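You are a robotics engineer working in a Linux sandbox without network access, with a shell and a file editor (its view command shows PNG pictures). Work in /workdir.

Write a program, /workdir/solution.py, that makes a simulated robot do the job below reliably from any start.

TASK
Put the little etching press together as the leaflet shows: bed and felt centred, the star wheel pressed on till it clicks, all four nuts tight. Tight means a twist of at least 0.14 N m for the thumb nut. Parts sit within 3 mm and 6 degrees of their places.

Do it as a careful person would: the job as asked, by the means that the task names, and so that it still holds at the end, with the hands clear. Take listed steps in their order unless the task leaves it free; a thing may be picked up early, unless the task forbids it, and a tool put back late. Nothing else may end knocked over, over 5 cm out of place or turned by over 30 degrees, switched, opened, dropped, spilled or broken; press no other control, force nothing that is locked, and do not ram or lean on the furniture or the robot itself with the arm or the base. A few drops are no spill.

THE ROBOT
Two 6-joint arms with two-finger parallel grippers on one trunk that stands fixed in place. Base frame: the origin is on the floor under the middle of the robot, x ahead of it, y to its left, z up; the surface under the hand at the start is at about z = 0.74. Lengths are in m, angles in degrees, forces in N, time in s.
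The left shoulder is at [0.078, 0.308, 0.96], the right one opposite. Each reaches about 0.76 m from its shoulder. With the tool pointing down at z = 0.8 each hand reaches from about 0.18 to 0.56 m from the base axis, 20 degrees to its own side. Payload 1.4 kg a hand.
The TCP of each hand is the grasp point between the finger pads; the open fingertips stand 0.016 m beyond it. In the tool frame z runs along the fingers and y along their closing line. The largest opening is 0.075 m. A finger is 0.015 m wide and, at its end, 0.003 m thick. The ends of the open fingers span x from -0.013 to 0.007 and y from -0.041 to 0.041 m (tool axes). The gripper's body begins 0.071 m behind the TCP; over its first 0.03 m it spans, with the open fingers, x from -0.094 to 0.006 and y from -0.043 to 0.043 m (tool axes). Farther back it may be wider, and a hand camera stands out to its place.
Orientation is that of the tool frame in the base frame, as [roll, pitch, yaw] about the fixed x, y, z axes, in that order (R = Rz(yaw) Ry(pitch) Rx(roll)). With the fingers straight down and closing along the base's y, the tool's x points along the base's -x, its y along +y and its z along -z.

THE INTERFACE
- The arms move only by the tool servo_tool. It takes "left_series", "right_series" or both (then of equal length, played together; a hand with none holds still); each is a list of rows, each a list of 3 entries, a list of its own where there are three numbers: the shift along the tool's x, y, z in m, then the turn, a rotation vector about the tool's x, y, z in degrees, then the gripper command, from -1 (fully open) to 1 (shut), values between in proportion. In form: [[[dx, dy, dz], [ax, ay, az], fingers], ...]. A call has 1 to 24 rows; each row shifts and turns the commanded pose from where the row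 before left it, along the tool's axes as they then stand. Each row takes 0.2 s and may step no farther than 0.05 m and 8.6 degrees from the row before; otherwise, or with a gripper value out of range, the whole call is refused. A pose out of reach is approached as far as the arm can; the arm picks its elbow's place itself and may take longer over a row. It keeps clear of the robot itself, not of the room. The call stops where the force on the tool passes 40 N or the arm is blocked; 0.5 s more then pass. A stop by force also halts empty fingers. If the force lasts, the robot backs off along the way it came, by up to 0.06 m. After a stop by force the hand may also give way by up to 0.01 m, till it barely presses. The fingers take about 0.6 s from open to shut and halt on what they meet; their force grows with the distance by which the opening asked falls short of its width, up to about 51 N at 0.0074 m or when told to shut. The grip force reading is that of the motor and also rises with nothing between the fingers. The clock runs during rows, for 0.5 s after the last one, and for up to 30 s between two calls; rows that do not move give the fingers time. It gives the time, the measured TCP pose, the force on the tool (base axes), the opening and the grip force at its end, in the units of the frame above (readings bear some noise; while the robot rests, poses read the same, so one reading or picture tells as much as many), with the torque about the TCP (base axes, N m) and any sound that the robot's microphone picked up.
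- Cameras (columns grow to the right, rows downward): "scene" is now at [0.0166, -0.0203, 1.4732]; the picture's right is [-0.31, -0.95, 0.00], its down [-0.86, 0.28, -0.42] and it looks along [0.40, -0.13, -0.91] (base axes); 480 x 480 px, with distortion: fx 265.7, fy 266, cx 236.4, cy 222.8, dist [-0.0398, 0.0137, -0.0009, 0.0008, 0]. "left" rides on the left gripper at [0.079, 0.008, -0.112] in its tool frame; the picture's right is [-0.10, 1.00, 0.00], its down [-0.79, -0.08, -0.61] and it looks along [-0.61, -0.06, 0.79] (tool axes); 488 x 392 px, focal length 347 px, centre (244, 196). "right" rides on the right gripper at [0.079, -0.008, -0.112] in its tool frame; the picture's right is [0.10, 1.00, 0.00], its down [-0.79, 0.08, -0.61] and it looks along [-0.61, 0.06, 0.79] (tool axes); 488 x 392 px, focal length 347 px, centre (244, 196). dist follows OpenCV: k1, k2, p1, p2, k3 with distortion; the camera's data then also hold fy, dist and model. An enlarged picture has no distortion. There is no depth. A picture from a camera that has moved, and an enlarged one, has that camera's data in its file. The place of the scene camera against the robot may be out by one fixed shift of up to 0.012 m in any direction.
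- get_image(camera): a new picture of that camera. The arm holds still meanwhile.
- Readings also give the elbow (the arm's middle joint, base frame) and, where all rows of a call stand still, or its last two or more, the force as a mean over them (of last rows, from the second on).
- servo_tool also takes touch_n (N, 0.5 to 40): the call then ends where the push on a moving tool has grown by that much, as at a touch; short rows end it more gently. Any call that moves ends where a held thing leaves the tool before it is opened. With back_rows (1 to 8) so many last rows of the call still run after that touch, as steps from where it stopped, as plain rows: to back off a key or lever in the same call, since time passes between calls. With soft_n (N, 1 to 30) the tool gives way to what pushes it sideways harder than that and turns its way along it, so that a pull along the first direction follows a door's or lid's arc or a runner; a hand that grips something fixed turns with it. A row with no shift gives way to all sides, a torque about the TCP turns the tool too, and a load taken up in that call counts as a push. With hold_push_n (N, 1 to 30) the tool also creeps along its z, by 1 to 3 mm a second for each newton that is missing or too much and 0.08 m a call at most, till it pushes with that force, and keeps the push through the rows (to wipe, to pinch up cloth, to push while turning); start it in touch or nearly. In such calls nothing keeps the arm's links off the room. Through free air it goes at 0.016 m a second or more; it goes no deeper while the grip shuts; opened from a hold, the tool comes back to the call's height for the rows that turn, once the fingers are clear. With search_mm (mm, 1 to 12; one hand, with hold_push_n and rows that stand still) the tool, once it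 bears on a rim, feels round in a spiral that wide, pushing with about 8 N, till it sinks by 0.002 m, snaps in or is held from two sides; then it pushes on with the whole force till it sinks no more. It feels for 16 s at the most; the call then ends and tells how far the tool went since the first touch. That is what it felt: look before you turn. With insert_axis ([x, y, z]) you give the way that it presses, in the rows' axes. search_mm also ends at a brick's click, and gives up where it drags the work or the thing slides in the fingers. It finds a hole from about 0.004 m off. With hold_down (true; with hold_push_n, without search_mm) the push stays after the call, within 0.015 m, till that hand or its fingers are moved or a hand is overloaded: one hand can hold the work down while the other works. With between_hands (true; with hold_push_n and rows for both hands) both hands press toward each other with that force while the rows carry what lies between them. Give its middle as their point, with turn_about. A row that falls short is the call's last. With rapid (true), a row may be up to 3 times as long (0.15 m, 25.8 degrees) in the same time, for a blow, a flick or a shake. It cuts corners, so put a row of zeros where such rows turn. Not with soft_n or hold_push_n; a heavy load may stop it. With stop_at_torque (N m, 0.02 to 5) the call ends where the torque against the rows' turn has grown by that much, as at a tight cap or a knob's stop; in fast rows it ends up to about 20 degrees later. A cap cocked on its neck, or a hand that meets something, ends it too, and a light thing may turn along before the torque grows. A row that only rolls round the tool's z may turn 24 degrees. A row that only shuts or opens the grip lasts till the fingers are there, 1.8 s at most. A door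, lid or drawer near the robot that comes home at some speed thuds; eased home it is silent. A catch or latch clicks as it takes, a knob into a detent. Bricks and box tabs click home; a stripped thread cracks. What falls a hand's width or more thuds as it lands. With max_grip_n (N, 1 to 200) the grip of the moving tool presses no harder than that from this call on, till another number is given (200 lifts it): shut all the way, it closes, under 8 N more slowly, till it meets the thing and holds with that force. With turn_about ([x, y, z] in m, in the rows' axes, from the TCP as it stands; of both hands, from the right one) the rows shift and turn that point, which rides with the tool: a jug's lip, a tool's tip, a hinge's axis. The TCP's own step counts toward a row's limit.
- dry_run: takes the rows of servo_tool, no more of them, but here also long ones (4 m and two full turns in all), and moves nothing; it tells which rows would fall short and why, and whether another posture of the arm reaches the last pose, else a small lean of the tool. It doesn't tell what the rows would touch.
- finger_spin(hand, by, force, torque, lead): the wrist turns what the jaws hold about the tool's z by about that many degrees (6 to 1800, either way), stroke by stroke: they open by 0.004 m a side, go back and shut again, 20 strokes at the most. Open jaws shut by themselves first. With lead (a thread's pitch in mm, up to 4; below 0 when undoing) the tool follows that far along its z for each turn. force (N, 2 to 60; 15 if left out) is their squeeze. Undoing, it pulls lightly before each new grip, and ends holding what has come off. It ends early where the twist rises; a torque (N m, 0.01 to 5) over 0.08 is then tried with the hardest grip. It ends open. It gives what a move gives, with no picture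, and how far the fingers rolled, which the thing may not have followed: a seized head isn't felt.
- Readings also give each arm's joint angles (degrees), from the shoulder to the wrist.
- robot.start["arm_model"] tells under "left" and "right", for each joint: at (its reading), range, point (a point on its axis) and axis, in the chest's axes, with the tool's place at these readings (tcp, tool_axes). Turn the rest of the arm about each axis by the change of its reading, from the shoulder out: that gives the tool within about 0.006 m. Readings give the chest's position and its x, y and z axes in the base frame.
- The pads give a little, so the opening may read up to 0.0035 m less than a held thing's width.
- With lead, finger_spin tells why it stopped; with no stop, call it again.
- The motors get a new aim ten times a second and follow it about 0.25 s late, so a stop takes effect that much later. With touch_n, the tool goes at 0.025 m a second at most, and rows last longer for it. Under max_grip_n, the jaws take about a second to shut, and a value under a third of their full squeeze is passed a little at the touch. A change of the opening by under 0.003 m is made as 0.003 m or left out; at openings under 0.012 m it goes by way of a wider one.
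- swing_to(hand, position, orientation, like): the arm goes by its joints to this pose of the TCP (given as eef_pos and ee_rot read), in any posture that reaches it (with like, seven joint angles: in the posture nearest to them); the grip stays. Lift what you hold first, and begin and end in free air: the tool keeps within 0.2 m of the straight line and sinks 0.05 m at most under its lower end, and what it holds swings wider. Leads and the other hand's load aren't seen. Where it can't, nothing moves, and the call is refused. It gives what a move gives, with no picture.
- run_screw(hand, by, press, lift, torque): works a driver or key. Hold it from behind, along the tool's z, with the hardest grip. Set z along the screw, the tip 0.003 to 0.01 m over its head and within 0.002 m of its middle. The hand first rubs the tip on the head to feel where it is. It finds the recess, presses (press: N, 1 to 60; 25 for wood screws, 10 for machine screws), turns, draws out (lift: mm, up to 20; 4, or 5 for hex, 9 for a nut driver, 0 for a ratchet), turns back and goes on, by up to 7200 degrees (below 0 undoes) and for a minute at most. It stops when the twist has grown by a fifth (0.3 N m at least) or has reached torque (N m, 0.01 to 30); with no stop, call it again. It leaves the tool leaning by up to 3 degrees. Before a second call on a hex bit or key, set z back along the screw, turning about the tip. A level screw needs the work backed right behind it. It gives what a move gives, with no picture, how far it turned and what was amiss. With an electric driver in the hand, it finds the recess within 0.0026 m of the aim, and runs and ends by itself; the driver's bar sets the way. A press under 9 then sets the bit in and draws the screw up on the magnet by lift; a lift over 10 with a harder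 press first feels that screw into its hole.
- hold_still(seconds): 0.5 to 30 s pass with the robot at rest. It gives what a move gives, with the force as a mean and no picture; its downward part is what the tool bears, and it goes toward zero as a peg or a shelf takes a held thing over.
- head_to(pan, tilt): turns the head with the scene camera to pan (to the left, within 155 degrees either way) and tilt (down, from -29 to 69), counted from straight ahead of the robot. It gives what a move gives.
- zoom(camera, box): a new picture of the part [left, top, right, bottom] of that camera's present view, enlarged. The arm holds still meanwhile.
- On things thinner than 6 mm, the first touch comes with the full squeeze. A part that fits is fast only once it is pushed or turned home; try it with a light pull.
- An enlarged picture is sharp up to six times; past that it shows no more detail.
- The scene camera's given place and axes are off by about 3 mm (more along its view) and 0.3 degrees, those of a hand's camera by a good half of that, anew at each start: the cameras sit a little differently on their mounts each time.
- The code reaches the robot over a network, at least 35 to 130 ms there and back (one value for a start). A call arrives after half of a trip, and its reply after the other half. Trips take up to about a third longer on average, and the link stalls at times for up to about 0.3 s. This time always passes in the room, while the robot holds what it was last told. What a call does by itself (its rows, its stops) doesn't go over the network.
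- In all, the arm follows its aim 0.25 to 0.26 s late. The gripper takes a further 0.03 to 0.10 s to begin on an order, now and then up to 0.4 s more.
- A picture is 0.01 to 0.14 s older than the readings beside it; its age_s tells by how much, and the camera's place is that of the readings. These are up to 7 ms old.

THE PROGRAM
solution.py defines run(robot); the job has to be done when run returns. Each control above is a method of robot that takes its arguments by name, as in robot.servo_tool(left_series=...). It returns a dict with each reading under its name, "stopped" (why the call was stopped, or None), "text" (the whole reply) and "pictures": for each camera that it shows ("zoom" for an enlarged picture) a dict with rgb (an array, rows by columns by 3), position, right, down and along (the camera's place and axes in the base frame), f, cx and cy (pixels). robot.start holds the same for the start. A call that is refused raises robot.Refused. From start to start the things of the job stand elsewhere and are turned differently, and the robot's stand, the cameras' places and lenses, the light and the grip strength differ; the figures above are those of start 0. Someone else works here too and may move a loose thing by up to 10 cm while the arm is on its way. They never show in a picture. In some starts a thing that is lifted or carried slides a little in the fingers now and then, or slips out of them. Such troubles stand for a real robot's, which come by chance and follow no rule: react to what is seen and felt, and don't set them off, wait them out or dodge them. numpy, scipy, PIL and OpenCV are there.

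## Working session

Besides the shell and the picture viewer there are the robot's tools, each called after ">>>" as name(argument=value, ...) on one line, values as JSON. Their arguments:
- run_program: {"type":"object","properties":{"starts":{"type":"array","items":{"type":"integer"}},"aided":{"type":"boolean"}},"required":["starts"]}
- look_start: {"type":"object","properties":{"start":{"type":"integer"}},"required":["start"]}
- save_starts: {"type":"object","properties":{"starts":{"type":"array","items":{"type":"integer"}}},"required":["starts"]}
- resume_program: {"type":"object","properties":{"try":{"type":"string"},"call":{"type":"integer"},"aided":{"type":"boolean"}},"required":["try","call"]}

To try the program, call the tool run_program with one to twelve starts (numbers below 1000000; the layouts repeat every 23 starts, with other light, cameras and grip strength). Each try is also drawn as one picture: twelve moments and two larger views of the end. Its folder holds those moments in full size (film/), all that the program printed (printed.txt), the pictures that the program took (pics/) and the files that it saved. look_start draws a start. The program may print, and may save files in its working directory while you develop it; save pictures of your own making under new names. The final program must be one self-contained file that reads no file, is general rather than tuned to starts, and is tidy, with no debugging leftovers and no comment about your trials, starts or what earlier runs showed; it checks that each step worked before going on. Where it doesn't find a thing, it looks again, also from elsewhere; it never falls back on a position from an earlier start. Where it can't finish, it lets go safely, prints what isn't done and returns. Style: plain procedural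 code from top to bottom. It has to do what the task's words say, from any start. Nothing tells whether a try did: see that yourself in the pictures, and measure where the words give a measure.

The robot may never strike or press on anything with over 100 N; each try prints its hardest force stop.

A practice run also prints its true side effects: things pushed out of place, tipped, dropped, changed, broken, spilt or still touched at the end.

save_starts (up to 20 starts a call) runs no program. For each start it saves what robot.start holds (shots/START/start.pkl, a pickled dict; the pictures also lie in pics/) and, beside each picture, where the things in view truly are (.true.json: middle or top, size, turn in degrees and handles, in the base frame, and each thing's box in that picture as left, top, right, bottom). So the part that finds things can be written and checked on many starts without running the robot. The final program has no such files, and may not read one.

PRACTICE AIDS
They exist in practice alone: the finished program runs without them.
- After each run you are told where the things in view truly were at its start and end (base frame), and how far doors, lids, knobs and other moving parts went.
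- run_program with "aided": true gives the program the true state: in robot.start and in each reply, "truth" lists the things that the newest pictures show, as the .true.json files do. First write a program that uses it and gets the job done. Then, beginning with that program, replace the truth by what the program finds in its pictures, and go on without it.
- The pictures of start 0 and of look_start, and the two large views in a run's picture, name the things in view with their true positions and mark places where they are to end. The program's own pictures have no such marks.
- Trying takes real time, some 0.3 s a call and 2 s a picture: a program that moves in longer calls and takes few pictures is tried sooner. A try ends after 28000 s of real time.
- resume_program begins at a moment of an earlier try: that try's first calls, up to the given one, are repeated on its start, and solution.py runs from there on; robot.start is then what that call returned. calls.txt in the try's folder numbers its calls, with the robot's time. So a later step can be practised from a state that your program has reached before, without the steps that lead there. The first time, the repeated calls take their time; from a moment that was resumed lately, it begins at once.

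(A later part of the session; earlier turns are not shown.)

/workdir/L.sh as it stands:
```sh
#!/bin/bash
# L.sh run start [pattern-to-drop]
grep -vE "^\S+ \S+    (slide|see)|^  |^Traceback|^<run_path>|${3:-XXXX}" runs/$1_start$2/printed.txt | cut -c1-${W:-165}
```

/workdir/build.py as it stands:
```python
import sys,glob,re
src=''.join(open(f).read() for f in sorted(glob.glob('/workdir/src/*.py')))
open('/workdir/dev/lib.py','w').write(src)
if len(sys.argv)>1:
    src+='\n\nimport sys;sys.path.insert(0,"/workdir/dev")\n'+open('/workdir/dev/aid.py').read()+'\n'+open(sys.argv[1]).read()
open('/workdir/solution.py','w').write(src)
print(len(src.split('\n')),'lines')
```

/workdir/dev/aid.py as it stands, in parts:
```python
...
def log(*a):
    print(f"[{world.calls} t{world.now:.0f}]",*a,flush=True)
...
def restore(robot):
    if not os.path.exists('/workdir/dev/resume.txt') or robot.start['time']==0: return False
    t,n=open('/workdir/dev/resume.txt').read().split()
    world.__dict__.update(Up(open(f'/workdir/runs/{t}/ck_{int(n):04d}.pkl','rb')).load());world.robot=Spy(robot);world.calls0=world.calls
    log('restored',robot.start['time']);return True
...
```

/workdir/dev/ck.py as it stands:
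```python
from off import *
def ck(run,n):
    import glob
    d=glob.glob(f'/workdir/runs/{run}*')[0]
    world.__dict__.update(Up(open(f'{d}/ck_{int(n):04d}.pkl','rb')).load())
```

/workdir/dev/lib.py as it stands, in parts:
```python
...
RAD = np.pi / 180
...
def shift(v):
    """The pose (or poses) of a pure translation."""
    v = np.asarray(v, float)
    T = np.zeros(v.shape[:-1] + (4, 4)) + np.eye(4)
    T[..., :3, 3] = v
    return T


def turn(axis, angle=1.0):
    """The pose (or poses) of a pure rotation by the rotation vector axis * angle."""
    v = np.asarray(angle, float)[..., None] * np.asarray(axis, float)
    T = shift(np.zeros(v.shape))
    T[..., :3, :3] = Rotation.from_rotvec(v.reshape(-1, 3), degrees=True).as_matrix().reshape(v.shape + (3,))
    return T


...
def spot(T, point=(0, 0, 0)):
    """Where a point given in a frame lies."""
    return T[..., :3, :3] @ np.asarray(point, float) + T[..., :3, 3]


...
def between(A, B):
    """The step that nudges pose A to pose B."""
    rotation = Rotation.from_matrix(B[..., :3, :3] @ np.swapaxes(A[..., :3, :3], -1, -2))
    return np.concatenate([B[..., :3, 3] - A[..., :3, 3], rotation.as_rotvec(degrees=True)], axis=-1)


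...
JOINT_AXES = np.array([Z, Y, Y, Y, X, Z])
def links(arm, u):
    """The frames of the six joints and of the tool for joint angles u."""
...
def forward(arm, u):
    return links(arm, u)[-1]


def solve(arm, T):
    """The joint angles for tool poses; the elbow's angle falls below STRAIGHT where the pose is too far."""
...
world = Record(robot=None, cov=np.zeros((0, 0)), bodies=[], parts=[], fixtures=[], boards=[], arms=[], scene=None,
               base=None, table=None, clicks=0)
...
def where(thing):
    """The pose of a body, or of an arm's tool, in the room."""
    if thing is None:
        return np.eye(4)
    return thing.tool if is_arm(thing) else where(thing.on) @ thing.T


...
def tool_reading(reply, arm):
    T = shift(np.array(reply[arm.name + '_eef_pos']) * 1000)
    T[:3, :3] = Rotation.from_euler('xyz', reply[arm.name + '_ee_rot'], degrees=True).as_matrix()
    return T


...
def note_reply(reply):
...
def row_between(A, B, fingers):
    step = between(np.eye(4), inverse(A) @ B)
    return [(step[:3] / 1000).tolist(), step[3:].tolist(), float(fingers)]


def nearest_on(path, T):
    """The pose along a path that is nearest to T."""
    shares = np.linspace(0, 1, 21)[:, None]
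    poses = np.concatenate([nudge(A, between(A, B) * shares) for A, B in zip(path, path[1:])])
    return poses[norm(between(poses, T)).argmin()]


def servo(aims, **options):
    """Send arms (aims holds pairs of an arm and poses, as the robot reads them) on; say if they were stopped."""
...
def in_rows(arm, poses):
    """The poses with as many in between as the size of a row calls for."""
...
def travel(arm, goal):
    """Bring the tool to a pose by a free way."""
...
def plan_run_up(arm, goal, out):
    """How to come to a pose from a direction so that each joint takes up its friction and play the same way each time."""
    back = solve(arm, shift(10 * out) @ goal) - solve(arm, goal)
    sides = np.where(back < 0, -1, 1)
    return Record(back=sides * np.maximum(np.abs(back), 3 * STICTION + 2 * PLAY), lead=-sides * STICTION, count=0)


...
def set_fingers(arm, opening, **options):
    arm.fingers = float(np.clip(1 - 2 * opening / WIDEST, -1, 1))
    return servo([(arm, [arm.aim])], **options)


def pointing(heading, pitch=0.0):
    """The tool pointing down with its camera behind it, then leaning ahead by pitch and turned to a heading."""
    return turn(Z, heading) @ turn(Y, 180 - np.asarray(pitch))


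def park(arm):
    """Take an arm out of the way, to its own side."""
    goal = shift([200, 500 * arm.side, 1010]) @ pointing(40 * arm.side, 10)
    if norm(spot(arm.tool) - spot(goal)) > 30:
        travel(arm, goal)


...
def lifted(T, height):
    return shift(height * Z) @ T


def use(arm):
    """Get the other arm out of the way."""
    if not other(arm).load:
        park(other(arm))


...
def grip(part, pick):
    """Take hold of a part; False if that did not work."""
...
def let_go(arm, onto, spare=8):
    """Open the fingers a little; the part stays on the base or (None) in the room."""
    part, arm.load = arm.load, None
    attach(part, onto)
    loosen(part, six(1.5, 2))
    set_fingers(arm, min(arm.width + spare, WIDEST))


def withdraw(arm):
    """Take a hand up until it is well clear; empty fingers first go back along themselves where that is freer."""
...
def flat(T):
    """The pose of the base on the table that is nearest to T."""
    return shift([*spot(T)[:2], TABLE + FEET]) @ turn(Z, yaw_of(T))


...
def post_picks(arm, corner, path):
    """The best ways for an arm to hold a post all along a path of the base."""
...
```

View /tmp/m.png

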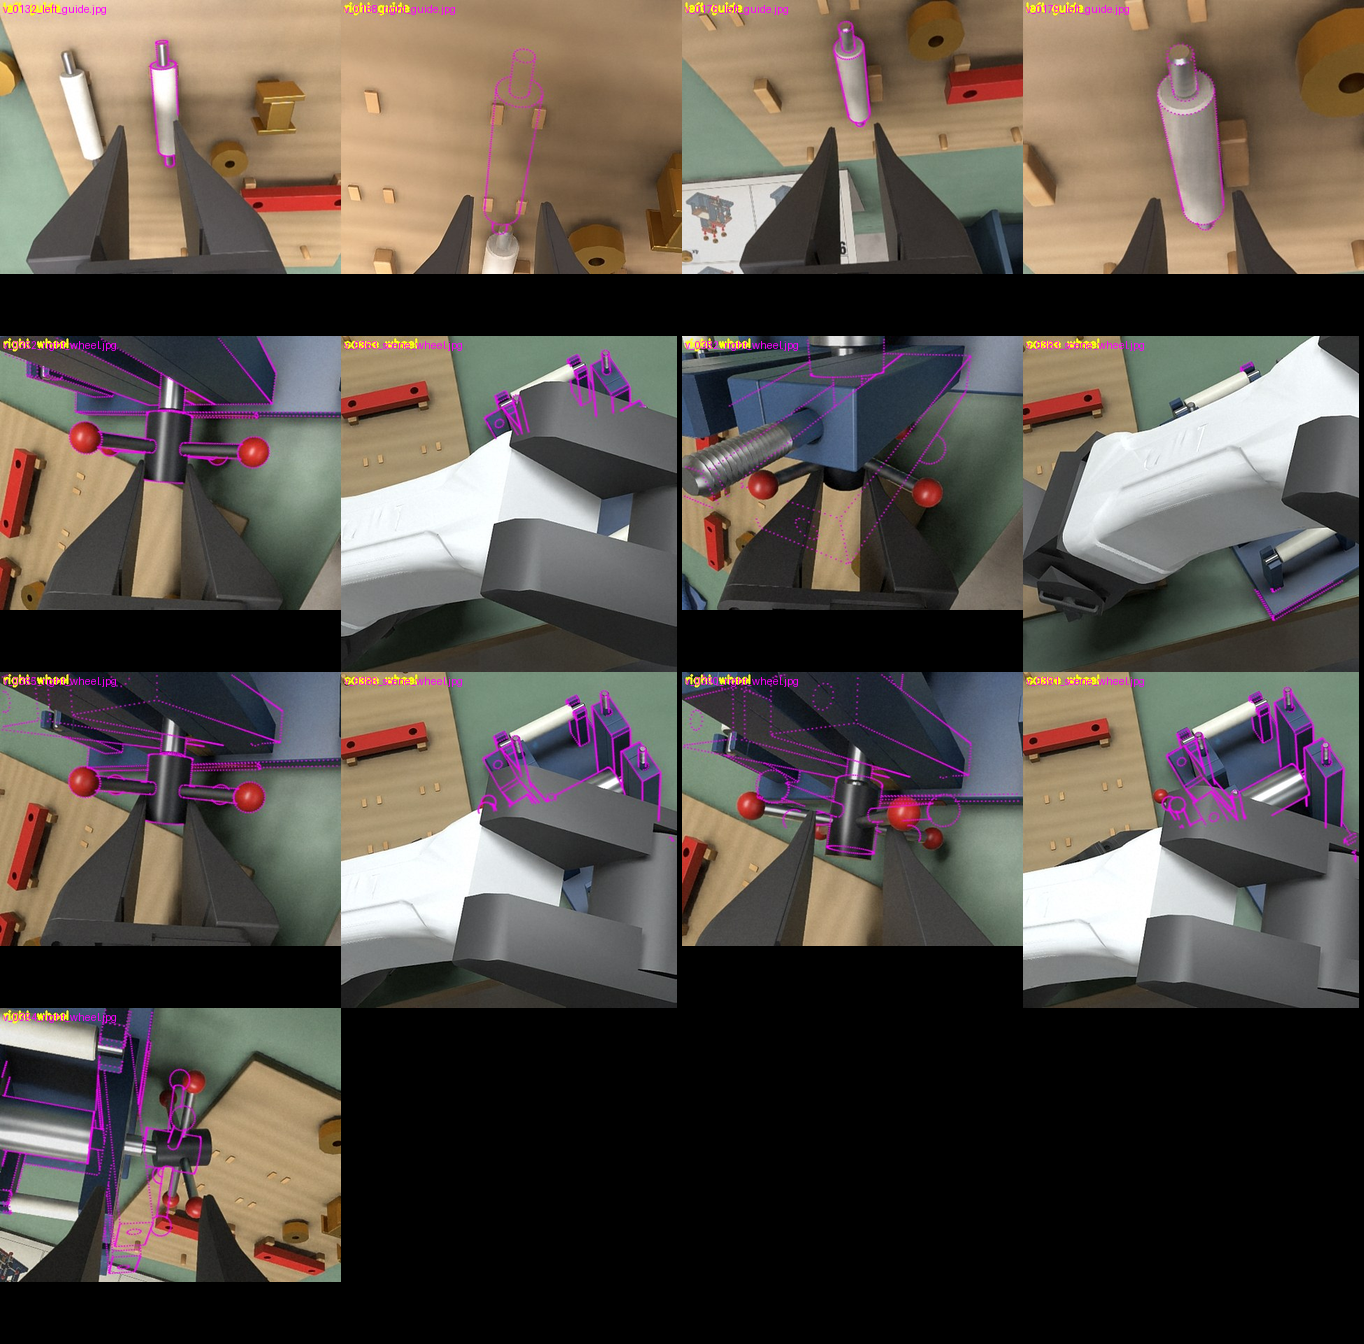

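```bash
cd /workdir/dev; cat > t.py <<'EOF'
from ck import *
def jac(arm,u):
    fr=links(arm,u);p=spot(fr[-1]);ax=[T[:3,:3]@a for T,a in zip(fr,JOINT_AXES)]
    return np.array([np.r_[np.cross(a,p-spot(T))/1000,a] for T,a in zip(fr,ax)])
for run,n in (('030',296),):
    ck(run,n)
    for k,arm in enumerate(world.arms):
        rows=[(c,s,w[k][0]-w[k][1],jac(arm,w[k][1])@np.r_[w[k][2],w[k][3]],w[k][1]) for c,s,w in world.wrench]
        D=[];Tq=[]
        for a,b in zip(rows,rows[1:]):
            if not b[1] and 0.3<np.abs(b[4]-a[4]).max()<8: D.append(b[2]-a[2]);Tq.append(b[3]-a[3])
        D=np.array(D);Tq=np.array(Tq);print(arm.name,len(D))
        for j in range(6):
            s=(D[:,j]@Tq[:,j])/(D[:,j]@D[:,j]);r=Tq[:,j]-s*D[:,j]
            print(' J',j+1,'Nm/deg',round(s,3),'Nm/rad',round(s/RAD),'resid',r.std().round(3),'of',Tq[:,j].std().round(3),'dstd',D[:,j].std().round(2))
        if k==0:
            for r in rows[:75]: print(r[0],int(r[1]),r[2],r[3])
EOF
python3 t.py
```

```text
left 54
 J 1 Nm/deg 0.248 Nm/rad 14 resid 0.444 of 0.446 dstd 0.12
 J 2 Nm/deg -1.935 Nm/rad -111 resid 1.452 of 1.684 dstd 0.44
 J 3 Nm/deg 0.04 Nm/rad 2 resid 1.409 of 1.409 dstd 0.52
 J 4 Nm/deg 0.139 Nm/rad 8 resid 0.963 of 0.969 dstd 0.76
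 J 5 Nm/deg -0.167 Nm/rad -10 resid 0.159 of 0.185 dstd 0.56
 J 6 Nm/deg -0.131 Nm/rad -8 resid 0.095 of 0.12 dstd 0.55
1 0 [-0.04 -0.56  0.18  0.59  0.32 -0.77] [-0.27 -0.01 -0.79 -0.75  0.12  0.01]
2 0 [-0.14 -0.34  0.04  0.4   0.03 -0.55] [ 0.18 -0.05 -0.55 -0.5  -0.17  0.08]
18 0 [ 0.3   0.59 -0.16 -0.68 -0.49  0.09] [ 0.05  0.22  1.15  0.99 -0.05  0.03]
19 0 [ 0.07 -0.38  1.   -0.75 -0.4  -0.19] [-0.14  0.71  1.48  1.1   0.06  0.05]
21 0 [-0.11  0.73 -0.62  0.86 -0.51 -0.59] [-0.    0.63  1.11  1.04  0.    0.18]
23 0 [0.11 0.31 0.17 0.36 1.03 1.34] [-0.05  0.74  1.65  1.72 -0.06 -0.27]
25 0 [ 0.16 -0.48  0.5  -0.92 -0.26 -0.5 ] [ 0.41 -0.61 -1.51 -1.08 -0.14  0.16]
26 0 [-0.13 -0.15  0.45 -0.93 -0.26 -0.65] [ 0.1  -0.12 -0.53 -0.31 -0.06  0.08]
27 0 [-0.11 -0.09  0.28 -0.63 -0.19 -0.47] [-0.24  0.12 -0.29 -0.3   0.14  0.03]
29 0 [-0.02 -0.06  0.25 -0.61 -0.07 -0.38] [ 0.17 -0.13 -0.1   0.09 -0.12  0.11]
31 0 [-0.04 -0.05  0.24 -0.61 -0.07 -0.4 ] [ 0.19 -0.14 -0.21 -0.02 -0.08  0.03]
33 0 [-0.06 -0.01  0.22 -0.53 -0.07 -0.32] [ 0.09  0.03 -0.   -0.01  0.    0.04]
34 0 [-0.06 -0.01  0.25 -0.55 -0.07 -0.32] [-0.07 -0.09 -0.13 -0.01  0.05  0.02]
36 0 [-0.06 -0.01  0.25 -0.55 -0.07 -0.32] [-0.04 -0.03 -0.04  0.01  0.06  0.03]
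37 0 [-0.07 -0.03  0.26 -0.55 -0.08 -0.33] [ 0.04  0.28  0.28  0.03 -0.01  0.01]
39 0 [-0.07 -0.03  0.26 -0.55 -0.08 -0.33] [-0.02 -0.04  0.02  0.08  0.    0.07]
40 0 [-0.07 -0.03  0.26 -0.55 -0.08 -0.33] [ 0.21 -0.03  0.01  0.04 -0.13  0.01]
41 0 [-0.07 -0.03  0.26 -0.55 -0.08 -0.33] [0.04 0.03 0.02 0.02 0.03 0.01]
42 0 [-0.07 -0.03  0.26 -0.55 -0.08 -0.33] [-0.03  0.05  0.06  0.01 -0.    0.03]
44 0 [-0.07 -0.03  0.26 -0.55 -0.08 -0.33] [ 0.25  0.16  0.04 -0.08 -0.09  0.04]
45 0 [-0.1   0.04  0.19 -0.46 -0.1  -0.35] [-0.07 -0.05 -0.02  0.06  0.03  0.03]
47 0 [-0.04  0.06  0.17 -0.43  0.01 -0.29] [ 0.08  0.06 -0.11 -0.11 -0.05  0.06]
48 1 [-0.04 -0.02  0.26 -0.55 -0.07 -0.3 ] [-0.07  0.09  0.2   0.11  0.03 -0.04]
49 0 [-0.04 -0.02  0.26 -0.55 -0.07 -0.3 ] [ 0.01 -0.02 -0.1  -0.07 -0.01 -0.01]
50 0 [-0.04 -0.02  0.26 -0.55 -0.07 -0.3 ] [-0.16 -0.08 -0.07  0.01  0.07 -0.01]
52 0 [-0.04 -0.02  0.26 -0.55 -0.07 -0.3 ] [ 0.12 -0.04  0.06  0.07 -0.09  0.03]
53 0 [-0.04 -0.02  0.23 -0.53 -0.07 -0.3 ] [ 0.01 -0.02  0.    0.03  0.   -0.  ]
54 0 [-0.2   0.59 -0.19 -1.17  0.14  0.56] [-0.2  -0.25 -0.01  0.21  0.05 -0.05]
55 0 [ 0.11  0.51  0.58 -1.65  0.46  0.71] [-0.2  -0.74 -0.4  -0.03  0.17 -0.08]
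56 0 [ 0.59  0.53  0.17 -0.99  0.65  0.96] [ 0.2  -0.76 -0.4  -0.09  0.   -0.03]
58 0 [ 0.36  0.31  0.12 -0.58  0.23  0.59] [ 0.05 -0.1   0.05  0.07 -0.   -0.06]
59 0 [ 0.16  0.73 -0.57  0.13 -0.94 -0.32] [-0.29  0.3   0.9   0.48  0.18 -0.06]
61 0 [ 0.13  0.47 -0.37 -0.31 -0.86 -0.49] [ 0.25 -0.79 -0.36 -0.08  0.05 -0.01]
62 0 [ 0.32  0.56  0.02 -0.61 -0.42 -0.19] [ 0.04 -0.94 -0.55 -0.21  0.15 -0.01]
63 0 [ 0.34  0.44  0.01 -0.38  0.3   0.3 ] [-0.06 -0.75 -0.67 -0.28  0.04 -0.01]
64 0 [ 0.36  0.42  0.05 -0.69 -0.43  0.11] [-0.4  -1.04  0.02  0.05  0.04  0.07]
65 0 [ 0.36  0.42  0.05 -0.69 -0.43  0.11] [-0.55 -1.25  0.25  0.17  0.13 -0.03]
66 0 [ 0.36  0.42  0.05 -0.69 -0.43  0.11] [-0.98 -1.37  0.25  0.08  0.17  0.03]
67 0 [ 0.36  0.42  0.05 -0.69 -0.43  0.11] [ 0.06 -1.62  0.11  0.06 -0.09  0.09]
69 0 [ 0.36  0.42  0.05 -0.69 -0.43  0.11] [-0.33 -1.38  0.46  0.2   0.03  0.02]
70 0 [ 0.36  0.42  0.05 -0.69 -0.43  0.11] [-0.47 -1.52  0.32  0.15  0.03  0.08]
72 0 [ 0.36  0.42  0.05 -0.69 -0.43  0.11] [-0.65 -2.36 -0.33 -0.06  0.1   0.1 ]
73 0 [ 0.36  0.42  0.05 -0.69 -0.43  0.11] [-0.51 -1.43  0.42  0.21  0.12  0.05]
74 0 [ 0.36  0.42  0.05 -0.69 -0.43  0.11] [-0.11 -1.91  0.16  0.04  0.01  0.13]
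75 0 [ 0.36  0.42  0.05 -0.69 -0.43  0.11] [-0.41 -1.49  0.25  0.17  0.1   0.02]
76 0 [ 0.11 -0.74 -0.4  -1.06  1.   -1.09] [ 0.1   5.43  2.79  0.86 -0.62  0.36]
77 0 [ 0.28 -0.66 -0.51 -1.64  2.44 -2.13] [ 0.38  4.32  2.24  0.6  -0.65  0.36]
78 0 [ 0.28 -0.6  -0.23 -3.36  2.46 -3.06] [-0.99  4.16  1.58  0.55 -0.55  0.57]
79 0 [ 0.45 -0.22 -0.49 -4.65  2.65 -3.37] [-0.67  3.71  1.83  0.77 -0.61  0.58]
80 0 [ 0.18  0.65 -0.67 -1.62  0.62 -0.75] [ 0.21 -2.03  0.97  0.2   0.04  0.22]
81 0 [ 0.23  0.42 -0.71  0.11  0.28 -0.01] [-0.1  -0.5   0.49  0.22  0.2  -0.05]
82 0 [ 0.22  0.42 -0.67  0.07  0.28 -0.02] [-0.07 -0.22  0.29  0.16  0.06 -0.05]
83 0 [ 0.2   0.14 -0.58  1.09 -0.35 -0.09] [ 0.08  1.03  1.03  0.43 -0.12  0.02]
84 0 [ 0.26  0.2  -0.56  0.96 -0.18 -0.02] [ 0.22  0.65  0.79  0.32 -0.14  0.04]
87 0 [ 0.27  0.33 -0.55  0.94 -0.21 -0.01] [ 0.29  0.38 -0.1  -0.11 -0.23  0.06]
88 0 [ 0.27  0.32 -0.51  0.91 -0.21 -0.01] [-0.06  0.69  0.19 -0.01 -0.11  0.05]
89 0 [ 0.1   0.24 -0.46  0.91 -0.26 -0.07] [ 0.06  0.48  0.26  0.07 -0.11  0.02]
90 0 [ 0.    0.78 -1.08  2.31 -0.96 -0.01] [-0.12  0.59  1.46  0.85  0.09  0.07]
91 0 [ 0.11 -0.08 -0.09 -0.88 -1.    0.32] [-0.37 -0.12 -1.21 -1.01  0.18 -0.09]
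93 0 [ 0.09  0.24 -0.86 -0.1  -0.63  0.37] [ 0.01 -0.1  -1.37 -1.12  0.07 -0.14]
94 0 [ 0.14  0.3  -0.24 -0.1  -0.54 -0.45] [ 0.19 -0.39  0.04  0.23 -0.05  0.04]
96 0 [ 0.1   0.64 -0.7   0.26 -0.47 -0.47] [ 0.31 -0.38 -0.29 -0.06 -0.09  0.04]
97 0 [-0.07  0.47 -0.25 -0.35 -0.38 -0.53] [ 0.05 -0.29 -0.21 -0.03 -0.02  0.02]
98 0 [-0.14  0.5  -0.4  -0.09 -0.53 -0.52] [-0.12 -1.28 -0.84 -0.13 -0.04  0.07]
99 0 [ 0.05 -0.6  -0.76  0.14 -0.36 -0.42] [-0.07  2.39  1.38  0.17  0.07 -0.02]
101 0 [ 0.07  0.65 -2.36  0.25  1.45  0.99] [ 0.37  0.78 -0.85 -1.6  -0.24  0.25]
102 0 [ 0.25 -0.28 -0.89 -0.34  1.33  0.56] [ 0.37  0.47 -1.05 -1.46 -0.21  0.19]
104 0 [ 0.13  0.02 -0.67 -0.36  0.96  0.16] [ 0.45  0.63 -0.74 -1.2  -0.28  0.14]
107 0 [ 0.06 -0.19  0.14 -1.14  1.03 -0.04] [-0.36  1.16  0.8   0.15 -0.03 -0.  ]
110 0 [ 0.1   0.01 -0.53 -0.6   0.99  0.02] [ 0.49  0.91 -0.58 -1.17 -0.34  0.22]
111 0 [-0.06 -0.2  -0.   -0.88  0.81 -0.14] [ 0.24  0.88 -0.45 -0.97 -0.23  0.16]
112 0 [ 0.    0.19 -0.02 -1.02  0.25 -0.09] [-0.49  1.    0.74  0.19  0.02  0.01]
113 0 [ 0.08  0.03  0.15 -1.16  0.27 -0.08] [-0.08  0.7   0.66  0.25 -0.12 -0.01]
116 0 [ 0.16  0.09  0.05 -0.01  0.18 -0.03] [ 0.02  0.14 -0.01 -0.04 -0.05 -0.  ]
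117 0 [ 0.08 -0.1  -0.15  1.1  -0.18 -0.17] [ 0.1   0.63  0.33 -0.03 -0.1   0.05]
right 45
 J 1 Nm/deg -1.12 Nm/rad -64 resid 0.381 of 0.412 dstd 0.14
 J 2 Nm/deg -1.943 Nm/rad -111 resid 1.033 of 1.46 dstd 0.54
 J 3 Nm/deg 0.049 Nm/rad 3 resid 1.322 of 1.322 dstd 0.42
 J 4 Nm/deg -0.559 Nm/rad -32 resid 1.013 of 1.074 dstd 0.65
 J 5 Nm/deg -0.072 Nm/rad -4 resid 0.163 of 0.166 dstd 0.45
 J 6 Nm/deg -0.144 Nm/rad -8 resid 0.118 of 0.131 dstd 0.4
```

```bash
cd /workdir; cat > dev/x_stiff.py <<'EOF'
def jac(arm,u):
    fr=links(arm,u);p=spot(fr[-1]);ax=[T[:3,:3]@a for T,a in zip(fr,JOINT_AXES)]
    return np.array([np.r_[np.cross(a,p-spot(T))/1000,a] for T,a in zip(fr,ax)])
def show(arm,name):
    log(name,'lead',solve(arm,arm.aim)-arm.read,'read',arm.read,'tau',jac(arm,arm.read)@np.r_[arm.force,arm.torque],'F',arm.force)
def run(robot):
    restore(robot)
    arm=world.arms[1];use(arm)
    path=np.array([flat(where(world.base))]*2)
    pick=min((p for c in range(4) for p in post_picks(arm,c,path)),key=lambda p:p.cost)
    for _ in range(3):
        if grip(world.base,pick): break
    u0=solve(arm,arm.aim);show(arm,'start')
    for j,a in enumerate((0.7,0.7,0.7,2.5,4,4)):
        for k in (1,2,0,-1,-2,0):
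            T=forward(arm,u0+np.eye(6)[j]*a*k);p=in_rows(arm,[T]);servo([(arm,p+p[-1:]*6)]);show(arm,f'J{j+1} {k}')
    let_go(arm,None);withdraw(arm)
    set_fingers(arm,0)
    for lean in (0,35):
        G=shift([330,-250,790])@pointing(10,0)@turn(X,lean)
        travel(arm,G);run_up=plan_run_up(arm,G,Z)
        for rep in range(2):
            A=arm.aim
            for _ in range(2): servo([(arm,[lifted(A,10),lifted(A,10),lifted(A,5),A,A,A,A])]);show(arm,'hover')
            r=world.robot.servo_tool(right_series=[row_between(lifted(A,-3*i),lifted(A,-3*i-3),1) for i in range(20)],touch_n=4)
            log(r['stopped']);note_reply(r);arm.aim=nearest_on([A,lifted(A,-60)],tool_reading(r,arm));show(arm,'touch');log('measured-aim',between(arm.aim,tool_reading(r,arm)))
            servo([(arm,in_rows(arm,[A]))])
        servo([(arm,[lifted(A,10),lifted(A,10),lifted(A,5),A,A,A,A])]);show(arm,'hover')
        for rep in range(2):
            T=forward(arm,arm.read)
            r=world.robot.swing_to(hand='right',position=(spot(T)/1000).tolist(),orientation=Rotation.from_matrix(T[:3,:3]).as_euler('xyz',degrees=True).tolist())
            note_reply(r);arm.aim=T;show(arm,'swing');A=T
            servo([(arm,[lifted(A,10),lifted(A,10),lifted(A,5),A,A,A,A])]);show(arm,'hover')
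    park(arm)
EOF
echo "031_start12 30" > dev/resume.txt; python3 build.py dev/x_stiff.py
```

```text
2671 lines
```

>>> resume_program(try="031_start12", call=30)

```text
start 12: the program ran to its end; ended at 233 s after 80 calls; force stops 0; side effects: none; picture: runs/032_start12/film.png
truly, at the start (base frame, m): press base middle [0.456, -0.107, 0.817], turned -142.0 degrees; side cheek middle [0.555, 0.22, 0.805], turned -90.0 degrees; pressure block middle [0.375, 0.274, 0.763], turned 28.0 degrees; bridge bar middle [0.475, 0.22, 0.762], turned -90.0 degrees; guide roller middle [0.4, 0.13, 0.756], turned -90.0 degrees; side cheek middle [0.555, 0.11, 0.805], turned -90.0 degrees; pressure block middle [0.395, 0.19, 0.763], turned -90.0 degrees; bridge bar middle [0.284, 0.159, 0.753], turned -177.0 degrees; guide roller middle [0.4, 0.078, 0.756], turned -90.0 degrees; long drive roller middle [0.366, -0.282, 0.764], turned -91.0 degrees; black top roller middle [0.376, -0.344, 0.764], turned -91.0 degrees; press bed middle [0.547, -0.365, 0.762], turned -91.0 degrees; press felt middle [0.464, -0.394, 0.759], turned -91.0 degrees; star wheel middle [0.319, -0.434, 0.765], turned 94.0 degrees; thumb nut middle [0.438, 0.17, 0.756], turned 129.0 degrees; thumb nut middle [0.304, 0.265, 0.756], turned -98.0 degrees
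truly, at the end (base frame, m): press base middle [0.456, -0.107, 0.817], turned -142.0 degrees; side cheek middle [0.555, 0.22, 0.805], turned -90.0 degrees; pressure block middle [0.375, 0.274, 0.763], turned 28.0 degrees; bridge bar middle [0.475, 0.22, 0.762], turned -90.0 degrees; guide roller middle [0.4, 0.13, 0.756], turned -90.0 degrees; side cheek middle [0.555, 0.11, 0.805], turned -90.0 degrees; pressure block middle [0.395, 0.19, 0.763], turned -90.0 degrees; bridge bar middle [0.284, 0.159, 0.753], turned -177.0 degrees; guide roller middle [0.4, 0.078, 0.756], turned -90.0 degrees; long drive roller middle [0.366, -0.282, 0.764], turned -91.0 degrees; black top roller middle [0.376, -0.344, 0.764], turned -91.0 degrees; press bed middle [0.547, -0.365, 0.762], turned -91.0 degrees; press felt middle [0.464, -0.394, 0.759], turned -91.0 degrees; star wheel middle [0.319, -0.434, 0.765], turned 94.0 degrees; thumb nut middle [0.438, 0.17, 0.756], turned 129.0 degrees; thumb nut middle [0.304, 0.265, 0.756], turned -98.0 degrees
93 -0.12  0.31] read [ 28.76  34.03 114.46  42.5   35.13  18.65] tau [-0.63 -0.76  0.35  0.74  0.58 -0.17] F [-1.04 -2.56  4.32]
[98 t212]   STOP servo_tool stopped in row 4 (right hand): touch
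[98 t212]   TEXT servo_tool the right forearm leant on something, up to 29 N
[98 t212] stopped in row 4 (right hand): the force on the tool changed by as much as was asked; the commanded pose now lies on the row's line, as far along as the tool got
[98 t212] touch lead [ 0.24  0.9   0.2   2.54 -0.2   0.21] read [ 28.54  34.51 114.53  39.76  35.21  18.76] tau [-0.31 -0.59 -0.93 -0.44  0.3  -0.  ] F [ 2.6 -0.5  0.7]
[98 t212] measured-aim [12.12  4.65  0.99  1.54 -3.17 -0.04]
[99 t213]   TEXT servo_tool the right forearm leant on something, up to 5 N
[100 t215] hover lead [ 0.09  1.14  0.27  1.02 -0.18  0.26] read [ 28.7   33.32 114.27  42.41  35.19  18.7 ] tau [-0.04 -0.16  0.1   0.21  0.1  -0.07] F [-0.4  -0.29  1.09]
[101 t217] hover lead [ 0.    1.1   0.24  0.8  -0.21  0.15] read [ 28.78  33.36 114.3   42.63  35.22  18.82] tau [-0.22 -0.08  0.39  0.39  0.12 -0.07] F [-0.96 -0.99  1.25]
[102 t219]   STOP servo_tool stopped in row 6 (right hand): touch
[102 t219]   TEXT servo_tool the right forearm leant on something, up to 21 N
[102 t219] stopped in row 6 (right hand): the force on the tool changed by as much as was asked; the commanded pose now lies on the row's line, as far along as the tool got
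[102 t219] touch lead [ 0.25  0.8   0.42  2.74 -0.18  0.23] read [ 28.53  34.61 114.31  39.56  35.2   18.74] tau [-0.59 -0.07 -0.09 -0.1   0.31 -0.03] F [ 1.1 -1.9 -0.1]
[102 t219] measured-aim [13.82  5.55  0.69  1.71 -3.44 -0.03]
[104 t221] hover lead [ 0.27  1.2   0.12  1.19 -0.2   0.23] read [ 28.52  33.26 114.43  42.24  35.22  18.73] tau [-0.1  -0.26 -0.06  0.16  0.13 -0.07] F [ 0.1  -0.3   1.29]
[105 t222] swing lead [-0.02  0.02  0.03 -0.06  0.   -0.02] read [ 28.53  33.24 114.4   42.3   35.21  18.75] tau [-0.08  0.17  0.35  0.18  0.02 -0.03] F [-0.7 -0.5 -0.1]
[106 t224] hover lead [-0.06  0.24  0.05 -0.26 -0.01  0.04] read [ 28.58  33.02 114.37  42.51  35.22  18.69] tau [ 0.   -0.32 -0.15  0.11  0.1  -0.01] F [0.04 0.17 1.33]
[107 t225] swing lead [ 0.    0.03  0.01 -0.04 -0.    0.  ] read [ 28.58  32.99 114.37  42.54  35.22  18.69] tau [ 0.06 -0.15 -0.01  0.09  0.01 -0.  ] F [-0.3  0.2  0.7]
[108 t227] hover lead [-0.09  0.1   0.01 -0.27  0.04 -0.11] read [ 28.67  32.93 114.36  42.77  35.18  18.8 ] tau [-0.07 -0.33 -0.14  0.14  0.12 -0.09] F [ 0.22 -0.23  1.45]
```

```bash
cd /workdir; ./L.sh 032 12 | sed -E 's/read \[[^]]*\]//; s/stopped in row . \(right hand\): the force on the tool changed.*/touchtext/' | cut -c1-150; W=400 ./L.sh 032 12 | grep -E " J[1-6] " | sed -E 's/lead \[[^]]*\]//; s/tau.*//' | head -40
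```

```text
[30 t78] restored 78.5
[36 t93] arrive [-0.4  1.3  1.8  0.3 -0.2  0.1] 
[38 t96] arrive [-0.2  0.4  0.9 -0.2 -0.1  0.1] 
[40 t100] grip base right True cost 4.3 open 17.9 hold [  78.  -40.   56. -116. -116.  -21.] lean 20 
[40 t100] start lead [-0.28  0.43  0.08  0.   -0.33 -0.2 ]  tau [-0.31 -0.59 -0.19  0.28  0.04 -0.02] F [ 0.39 -0.55 
[41 t102] J1 1 lead [ 0.17  0.15  0.4  -0.33 -0.61 -0.18]  tau [-1.71 -0.07  0.28  0.37  0.29  0.14] F [ 2.37 -3.38  
[42 t104] J1 2 lead [ 0.41 -0.02  0.47 -0.47 -1.29 -0.44]  tau [-2.91  0.1   0.18  0.15  0.7   0.14] F [ 5.34 -5.53  
[43 t106] J1 0 lead [-0.46  0.04  0.22 -0.17 -1.4  -0.37]  tau [ 0.93 -0.55 -1.2  -0.39  0.09 -0.1 ] F [1.05 4.16 1.0
[44 t108] J1 -1 lead [-0.71  0.2   0.2  -0.16 -0.81 -0.06]  tau [ 2.69 -1.63 -1.79 -0.44 -0.18 -0.16] F [-2.4   7.33 
[45 t110] J1 -2 lead [-0.81  0.45  0.34 -0.38  0.37  0.4 ]  tau [ 3.24 -2.06 -1.24  0.03 -0.33 -0.08] F [-5.95  6.63 
[46 t112] J1 0 lead [-0.09  0.56  0.12 -0.22  0.16  0.34]  tau [-0.42 -1.29 -1.07 -0.06  0.15 -0.04] F [2.05 0.27 3.8
[47 t114] J2 1 lead [-0.35  0.78  0.12 -0.05 -0.91 -0.05]  tau [ 0.14 -2.98 -1.43  0.33  0.39  0.12] F [-1.04  0.34  
[48 t115] J2 2 lead [-0.54  0.86  0.53 -0.48 -1.75 -0.59]  tau [ 1.17 -4.68 -2.    0.43  0.58  0.26] F [-4.44  1.37 1
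[49 t117] J2 0 lead [-0.48 -0.16  0.49 -0.47 -1.48 -0.48]  tau [ 1.01 -0.42 -0.8  -0.36  0.1  -0.08] F [-0.2   3.08  
[50 t119] J2 -1 lead [-0.26 -0.36  0.18 -0.13 -0.92 -0.15]  tau [ 0.27  1.06 -0.54 -0.62 -0.05 -0.2 ] F [ 3.22  3.1  
[51 t121] J2 -2 lead [-0.23 -0.46 -0.21  0.2  -0.07  0.37]  tau [-0.2   2.91  0.26 -0.77 -0.41 -0.28] F [ 5.01  2.65 
[52 t123] J2 0 lead [-0.25  0.53 -0.03  0.03 -0.14  0.3 ]  tau [-0.91 -0.27  0.56  0.54  0.1   0.08] F [-0.3  -3.11  
[53 t125] J3 1 lead [-0.22  0.62  0.24  0.43 -0.65  0.34]  tau [ 0.46 -2.18 -2.33 -0.34  0.23 -0.08] F [2.7  4.25 6.2
[54 t127] J3 2 lead [-0.36  0.61  0.48  0.9  -1.25  0.19]  tau [ 0.93 -2.58 -2.28 -0.22  0.31 -0.06] F [0.88 4.37 7.5
[55 t129] J3 0 lead [-0.44  0.08  0.28 -0.26 -1.1  -0.15]  tau [-0.57  0.44  1.32  0.66  0.24  0.12] F [-2.19 -3.51  
[56 t131] J3 -1 lead [-0.4  -0.04 -0.04 -0.51 -0.8  -0.2 ]  tau [-0.64  1.31  1.95  0.65  0.07  0.22] F [-2.81 -4.04 
[57 t133] J3 -2 lead [-0.17 -0.06 -0.21 -1.2  -0.18 -0.32]  tau [-0.91  2.01  2.76  0.9  -0.03  0.27] F [-3.6  -5.44 
[58 t135] J3 0 lead [-0.21  0.29  0.24 -0.2  -0.42  0.07]  tau [ 0.42 -1.88 -2.11 -0.42  0.14 -0.11] F [2.62 3.68 4.9
[59 t137] J4 1 lead [-0.21  0.25  0.26  1.92 -0.49  0.01]  tau [-0.02 -0.82 -0.62 -0.2   0.16  0.11] F [0.22 0.28 1.8
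[60 t139] J4 2 lead [-0.23  0.24  0.33  4.18 -0.48  0.02]  tau [-0.02 -0.56 -1.01 -0.69  0.03  0.08] F [ 1.74  1.15 -
[61 t141] J4 0 lead [-0.2   0.32  0.09 -0.03 -0.53  0.01]  tau [ 0.31 -1.5  -1.79 -0.29  0.11 -0.11] F [2.61 3.42 4.2
[62 t143] J4 -1 lead [-0.06  0.17  0.27 -2.48 -0.53 -0.02]  tau [-0.13 -0.15  1.23  0.93  0.18  0.13] F [-3.73 -2.88 
[63 t145] J4 -2 lead [-0.1   0.24  0.13 -4.7  -0.55  0.02]  tau [-0.09 -0.95  0.92  1.27  0.19  0.08] F [-3.94 -2.61 
[64 t147] J4 0 lead [-0.15  0.23  0.25 -0.18 -0.52  0.02]  tau [-0.2  -0.06  0.8   0.45  0.16  0.14] F [-2.35 -2.31  
[65 t149] J5 1 lead [-0.27  0.24  0.22 -0.2   3.18 -0.02]  tau [ 0.09 -0.11 -0.34 -0.09 -0.5   0.08] F [0.44 1.3  0.2
[66 t151] J5 2 lead [-0.17  0.2   0.18 -0.1   6.68 -0.12]  tau [ 0.46  1.18  0.82  0.22 -1.14  0.12] F [-1.71  1.25 -
[67 t153] J5 0 lead [-0.21  0.21  0.19 -0.17 -0.91 -0.07]  tau [ 0.17  0.72  0.31 -0.01  0.03 -0.02] F [ 0.    0.64 -
[68 t155] J5 -1 lead [-0.29  0.23  0.24 -0.29 -4.41 -0.06]  tau [ 0.01 -0.61 -0.79 -0.23  0.63 -0.06] F [1.53 1.03 1.
[69 t157] J5 -2 lead [-0.17  0.48  0.12 -0.12 -7.33  0.29]  tau [-0.56 -1.75 -1.88 -0.46  1.2  -0.18] F [4.29 0.8  4.
[70 t159] J5 0 lead [-0.13  0.6  -0.07  0.05 -0.05  0.43]  tau [ 0.07 -1.2  -1.66 -0.3   0.09 -0.11] F [3.17 3.05 3.3
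[71 t161] J6 1 lead [-0.09  0.55 -0.08  0.14 -0.14  4.01]  tau [ 0.29 -0.75 -1.02  0.04  0.25 -0.65] F [2.88 1.66 2.8
[72 t163] J6 2 lead [-0.18  0.53 -0.2   0.42 -0.43  6.96]  tau [ 0.16  0.04 -0.55  0.27  0.3  -1.09] F [4.13 0.92 1.2
[73 t165] J6 0 lead [-0.07  0.35 -0.01  0.09 -0.52 -0.14]  tau [ 0.1  -0.8  -0.69  0.05  0.13 -0.01] F [0.68 1.25 2.7
[74 t167] J6 -1 lead [-0.12  0.41 -0.12  0.18 -0.54 -3.51]  tau [ 0.28 -1.34 -1.32 -0.3  -0.04  0.54] F [-0.02  3.18 
[75 t169] J6 -2 lead [-0.22  0.18  0.24 -0.33 -0.46 -6.54]  tau [-0.46 -0.71  1.05  0.52  0.03  1.16] F [-5.99 -2.93 
[76 t171] J6 0 lead [-0.17  0.14  0.38 -0.35 -0.41  0.14]  tau [-0.28 -0.84  0.27  0.37  0.15  0.09] F [-1.79 -2.41  
[82 t183] hover lead [-0.15  0.17  0.34 -0.27 -0.32  0.24]  tau [ 0.03 -0.36 -0.1   0.16 -0.01  0.  ] F [-0.32  0.04 
[83 t185] hover lead [-0.11  0.42 -0.03 -0.15 -0.32  0.28]  tau [-0.01 -0.29 -0.15  0.08  0.02  0.01] F [ 0.   -0.01 
[84 t188]   STOP servo_tool stopped in row 12 (right hand): touch
[84 t188] stopped in row 12 (right hand): the force on the tool changed by as much as was asked; the commanded pose now lies on the row's line, as far
[84 t188] touch lead [-0.25 -0.32  0.09  0.15 -0.32  0.03]  tau [-0.03 -0.91 -1.56 -0.76  0.06 -0.01] F [3.3 0.5 1. ]
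[84 t188] measured-aim [ 0.25  0.29 -1.26 -0.33 -0.    0.29]
[86 t191] hover lead [-0.32 -0.36  0.21  0.18 -0.32 -0.04]  tau [-0.04 -0.26 -0.04  0.14  0.07 -0.04] F [-0.25 -0.31 
[87 t193] hover lead [-0.28 -0.27  0.03  0.36 -0.31 -0.1 ]  tau [-0.   -0.27 -0.09  0.14  0.06 -0.05] F [-0.11 -0.19 
[88 t196]   STOP servo_tool stopped in row 11 (right hand): touch
[88 t196] stopped in row 11 (right hand): the force on the tool changed by as much as was asked; the commanded pose now lies on the row's line, as far
[88 t196] touch lead [-0.41 -0.1   0.6  -0.67 -0.42 -0.13]  tau [-0.03 -0.71 -0.47  0.02  0.07 -0.06] F [ 0.4 -0.2  2
[88 t196] measured-aim [ 1.15  1.09  1.44 -0.45  0.07  0.29]
[90 t198] hover lead [-0.29  0.27  0.68 -0.92 -0.31 -0.1 ]  tau [-0.1  -0.26 -0.07  0.15  0.1  -0.01] F [-0.08 -0.35 
[91 t199] swing lead [-0.02  0.02 -0.01 -0.01 -0.1  -0.02]  tau [ 0.12  0.01  0.09  0.09 -0.04 -0.01] F [-0.3  0.3  0
[92 t201] hover lead [-0.07  0.23 -0.08 -0.24 -0.1   0.03]  tau [-0.08 -0.06  0.25  0.3   0.03 -0.  ] F [-0.77 -0.43 
[93 t202] swing lead [ 0.05  0.01 -0.02 -0.09 -0.    0.05]  tau [ 0.16 -0.19 -0.73 -0.51 -0.03  0.01] F [ 1.8  0.9 -0
[94 t204] hover lead [ 0.1   0.47 -0.14 -0.23  0.    0.  ]  tau [-0.01 -0.26 -0.15  0.08  0.05 -0.04] F [ 0.07 -0.13 
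[95 t207]   TEXT servo_tool the right forearm leant on something, up to 10 N
[96 t209]   TEXT servo_tool the right forearm leant on something, up to 12 N
[96 t209] hover lead [ 0.02  0.71 -0.05  0.36  0.1   0.36]  tau [-0.49 -0.82  0.    0.51  0.49 -0.15] F [-0.25 -1.89 
[97 t211]   TEXT servo_tool the right forearm leant on something, up to 13 N
[97 t211] hover lead [ 0.02  0.43  0.08  0.93 -0.12  0.31]  tau [-0.63 -0.76  0.35  0.74  0.58 -0.17] F [-1.04 -2.56 
[98 t212]   STOP servo_tool stopped in row 4 (right hand): touch
[98 t212]   TEXT servo_tool the right forearm leant on something, up to 29 N
[98 t212] touchtext
[98 t212] touch lead [ 0.24  0.9   0.2   2.54 -0.2   0.21]  tau [-0.31 -0.59 -0.93 -0.44  0.3  -0.  ] F [ 2.6 -0.5  0
[98 t212] measured-aim [12.12  4.65  0.99  1.54 -3.17 -0.04]
[99 t213]   TEXT servo_tool the right forearm leant on something, up to 5 N
[100 t215] hover lead [ 0.09  1.14  0.27  1.02 -0.18  0.26]  tau [-0.04 -0.16  0.1   0.21  0.1  -0.07] F [-0.4  -0.29
[101 t217] hover lead [ 0.    1.1   0.24  0.8  -0.21  0.15]  tau [-0.22 -0.08  0.39  0.39  0.12 -0.07] F [-0.96 -0.99
[102 t219]   STOP servo_tool stopped in row 6 (right hand): touch
[102 t219]   TEXT servo_tool the right forearm leant on something, up to 21 N
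[102 t219] touchtext
[102 t219] touch lead [ 0.25  0.8   0.42  2.74 -0.18  0.23]  tau [-0.59 -0.07 -0.09 -0.1   0.31 -0.03] F [ 1.1 -1.9 -
[102 t219] measured-aim [13.82  5.55  0.69  1.71 -3.44 -0.03]
[104 t221] hover lead [ 0.27  1.2   0.12  1.19 -0.2   0.23]  tau [-0.1  -0.26 -0.06  0.16  0.13 -0.07] F [ 0.1  -0.3 
[105 t222] swing lead [-0.02  0.02  0.03 -0.06  0.   -0.02]  tau [-0.08  0.17  0.35  0.18  0.02 -0.03] F [-0.7 -0.5 -
[106 t224] hover lead [-0.06  0.24  0.05 -0.26 -0.01  0.04]  tau [ 0.   -0.32 -0.15  0.11  0.1  -0.01] F [0.04 0.17 1
[107 t225] swing lead [ 0.    0.03  0.01 -0.04 -0.    0.  ]  tau [ 0.06 -0.15 -0.01  0.09  0.01 -0.  ] F [-0.3  0.2  
[108 t227] hover lead [-0.09  0.1   0.01 -0.27  0.04 -0.11]  tau [-0.07 -0.33 -0.14  0.14  0.12 -0.09] F [ 0.22 -0.23
[41 t102] J1 1  read [ 46.    34.77 109.37  39.32  21.9  -84.72] 
[42 t104] J1 2  read [ 46.45  34.94 109.3   39.46  22.57 -84.47] 
[43 t106] J1 0  read [ 45.93  34.88 109.55  39.16  22.68 -84.53] 
[44 t108] J1 -1  read [ 45.48  34.72 109.56  39.15  22.1  -84.84] 
[45 t110] J1 -2  read [ 44.88  34.48 109.42  39.37  20.92 -85.3 ] 
[46 t112] J1 0  read [ 45.56  34.36 109.64  39.21  21.13 -85.24] 
[47 t114] J2 1  read [ 45.82  34.84 109.65  39.04  22.2  -84.85] 
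[48 t115] J2 2  read [ 46.    35.47 109.23  39.47  23.04 -84.31] 
[49 t117] J2 0  read [ 45.94  35.09 109.28  39.46  22.76 -84.42] 
[50 t119] J2 -1  read [ 45.73  34.58 109.59  39.11  22.21 -84.75] 
[51 t121] J2 -2  read [ 45.7   33.99 109.97  38.79  21.36 -85.28] 
[52 t123] J2 0  read [ 45.71  34.39 109.8   38.96  21.43 -85.2 ] 
[53 t125] J3 1  read [ 45.68  34.3  110.23  38.55  21.94 -85.25] 
[54 t127] J3 2  read [ 45.83  34.31 110.69  38.09  22.54 -85.09] 
[55 t129] J3 0  read [ 45.9   34.84 109.49  39.25  22.39 -84.75] 
[56 t131] J3 -1  read [ 45.86  34.96 109.11  39.5   22.09 -84.7 ] 
[57 t133] J3 -2  read [ 45.64  34.99 108.58  40.19  21.47 -84.59] 
[58 t135] J3 0  read [ 45.67  34.64 109.53  39.19  21.71 -84.98] 
[59 t137] J4 1  read [ 45.68  34.67 109.51  39.57  21.78 -84.91] 
[60 t139] J4 2  read [ 45.7   34.69 109.44  39.81  21.77 -84.92] 
[61 t141] J4 0  read [ 45.66  34.6  109.68  39.02  21.81 -84.91] 
[62 t143] J4 -1  read [ 45.53  34.75 109.49  38.96  21.82 -84.88] 
[63 t145] J4 -2  read [ 45.57  34.68 109.64  38.69  21.83 -84.92] 
[64 t147] J4 0  read [ 45.62  34.69 109.52  39.17  21.81 -84.92] 
[65 t149] J5 1  read [ 45.73  34.68 109.54  39.19  22.11 -84.88] 
[66 t151] J5 2  read [ 45.64  34.73 109.59  39.08  22.61 -84.78] 
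[67 t153] J5 0  read [ 45.68  34.71 109.57  39.15  22.2  -84.83] 
[68 t155] J5 -1  read [ 45.76  34.69 109.53  39.27  21.7  -84.84] 
[69 t157] J5 -2  read [ 45.63  34.44 109.65  39.1   20.62 -85.19] 
[70 t159] J5 0  read [ 45.59  34.32 109.84  38.94  21.34 -85.34] 
[71 t161] J6 1  read [ 45.56  34.38 109.85  38.85  21.43 -84.91] 
[72 t163] J6 2  read [ 45.64  34.39 109.97  38.57  21.72 -83.86] 
[73 t165] J6 0  read [ 45.53  34.58 109.78  38.9   21.81 -84.77] 
[74 t167] J6 -1  read [ 45.58  34.51 109.89  38.8   21.83 -85.39] 
[75 t169] J6 -2  read [ 45.68  34.74 109.53  39.32  21.75 -86.36] 
[76 t171] J6 0  read [ 45.63  34.79 109.39  39.33  21.7  -85.05] 
```

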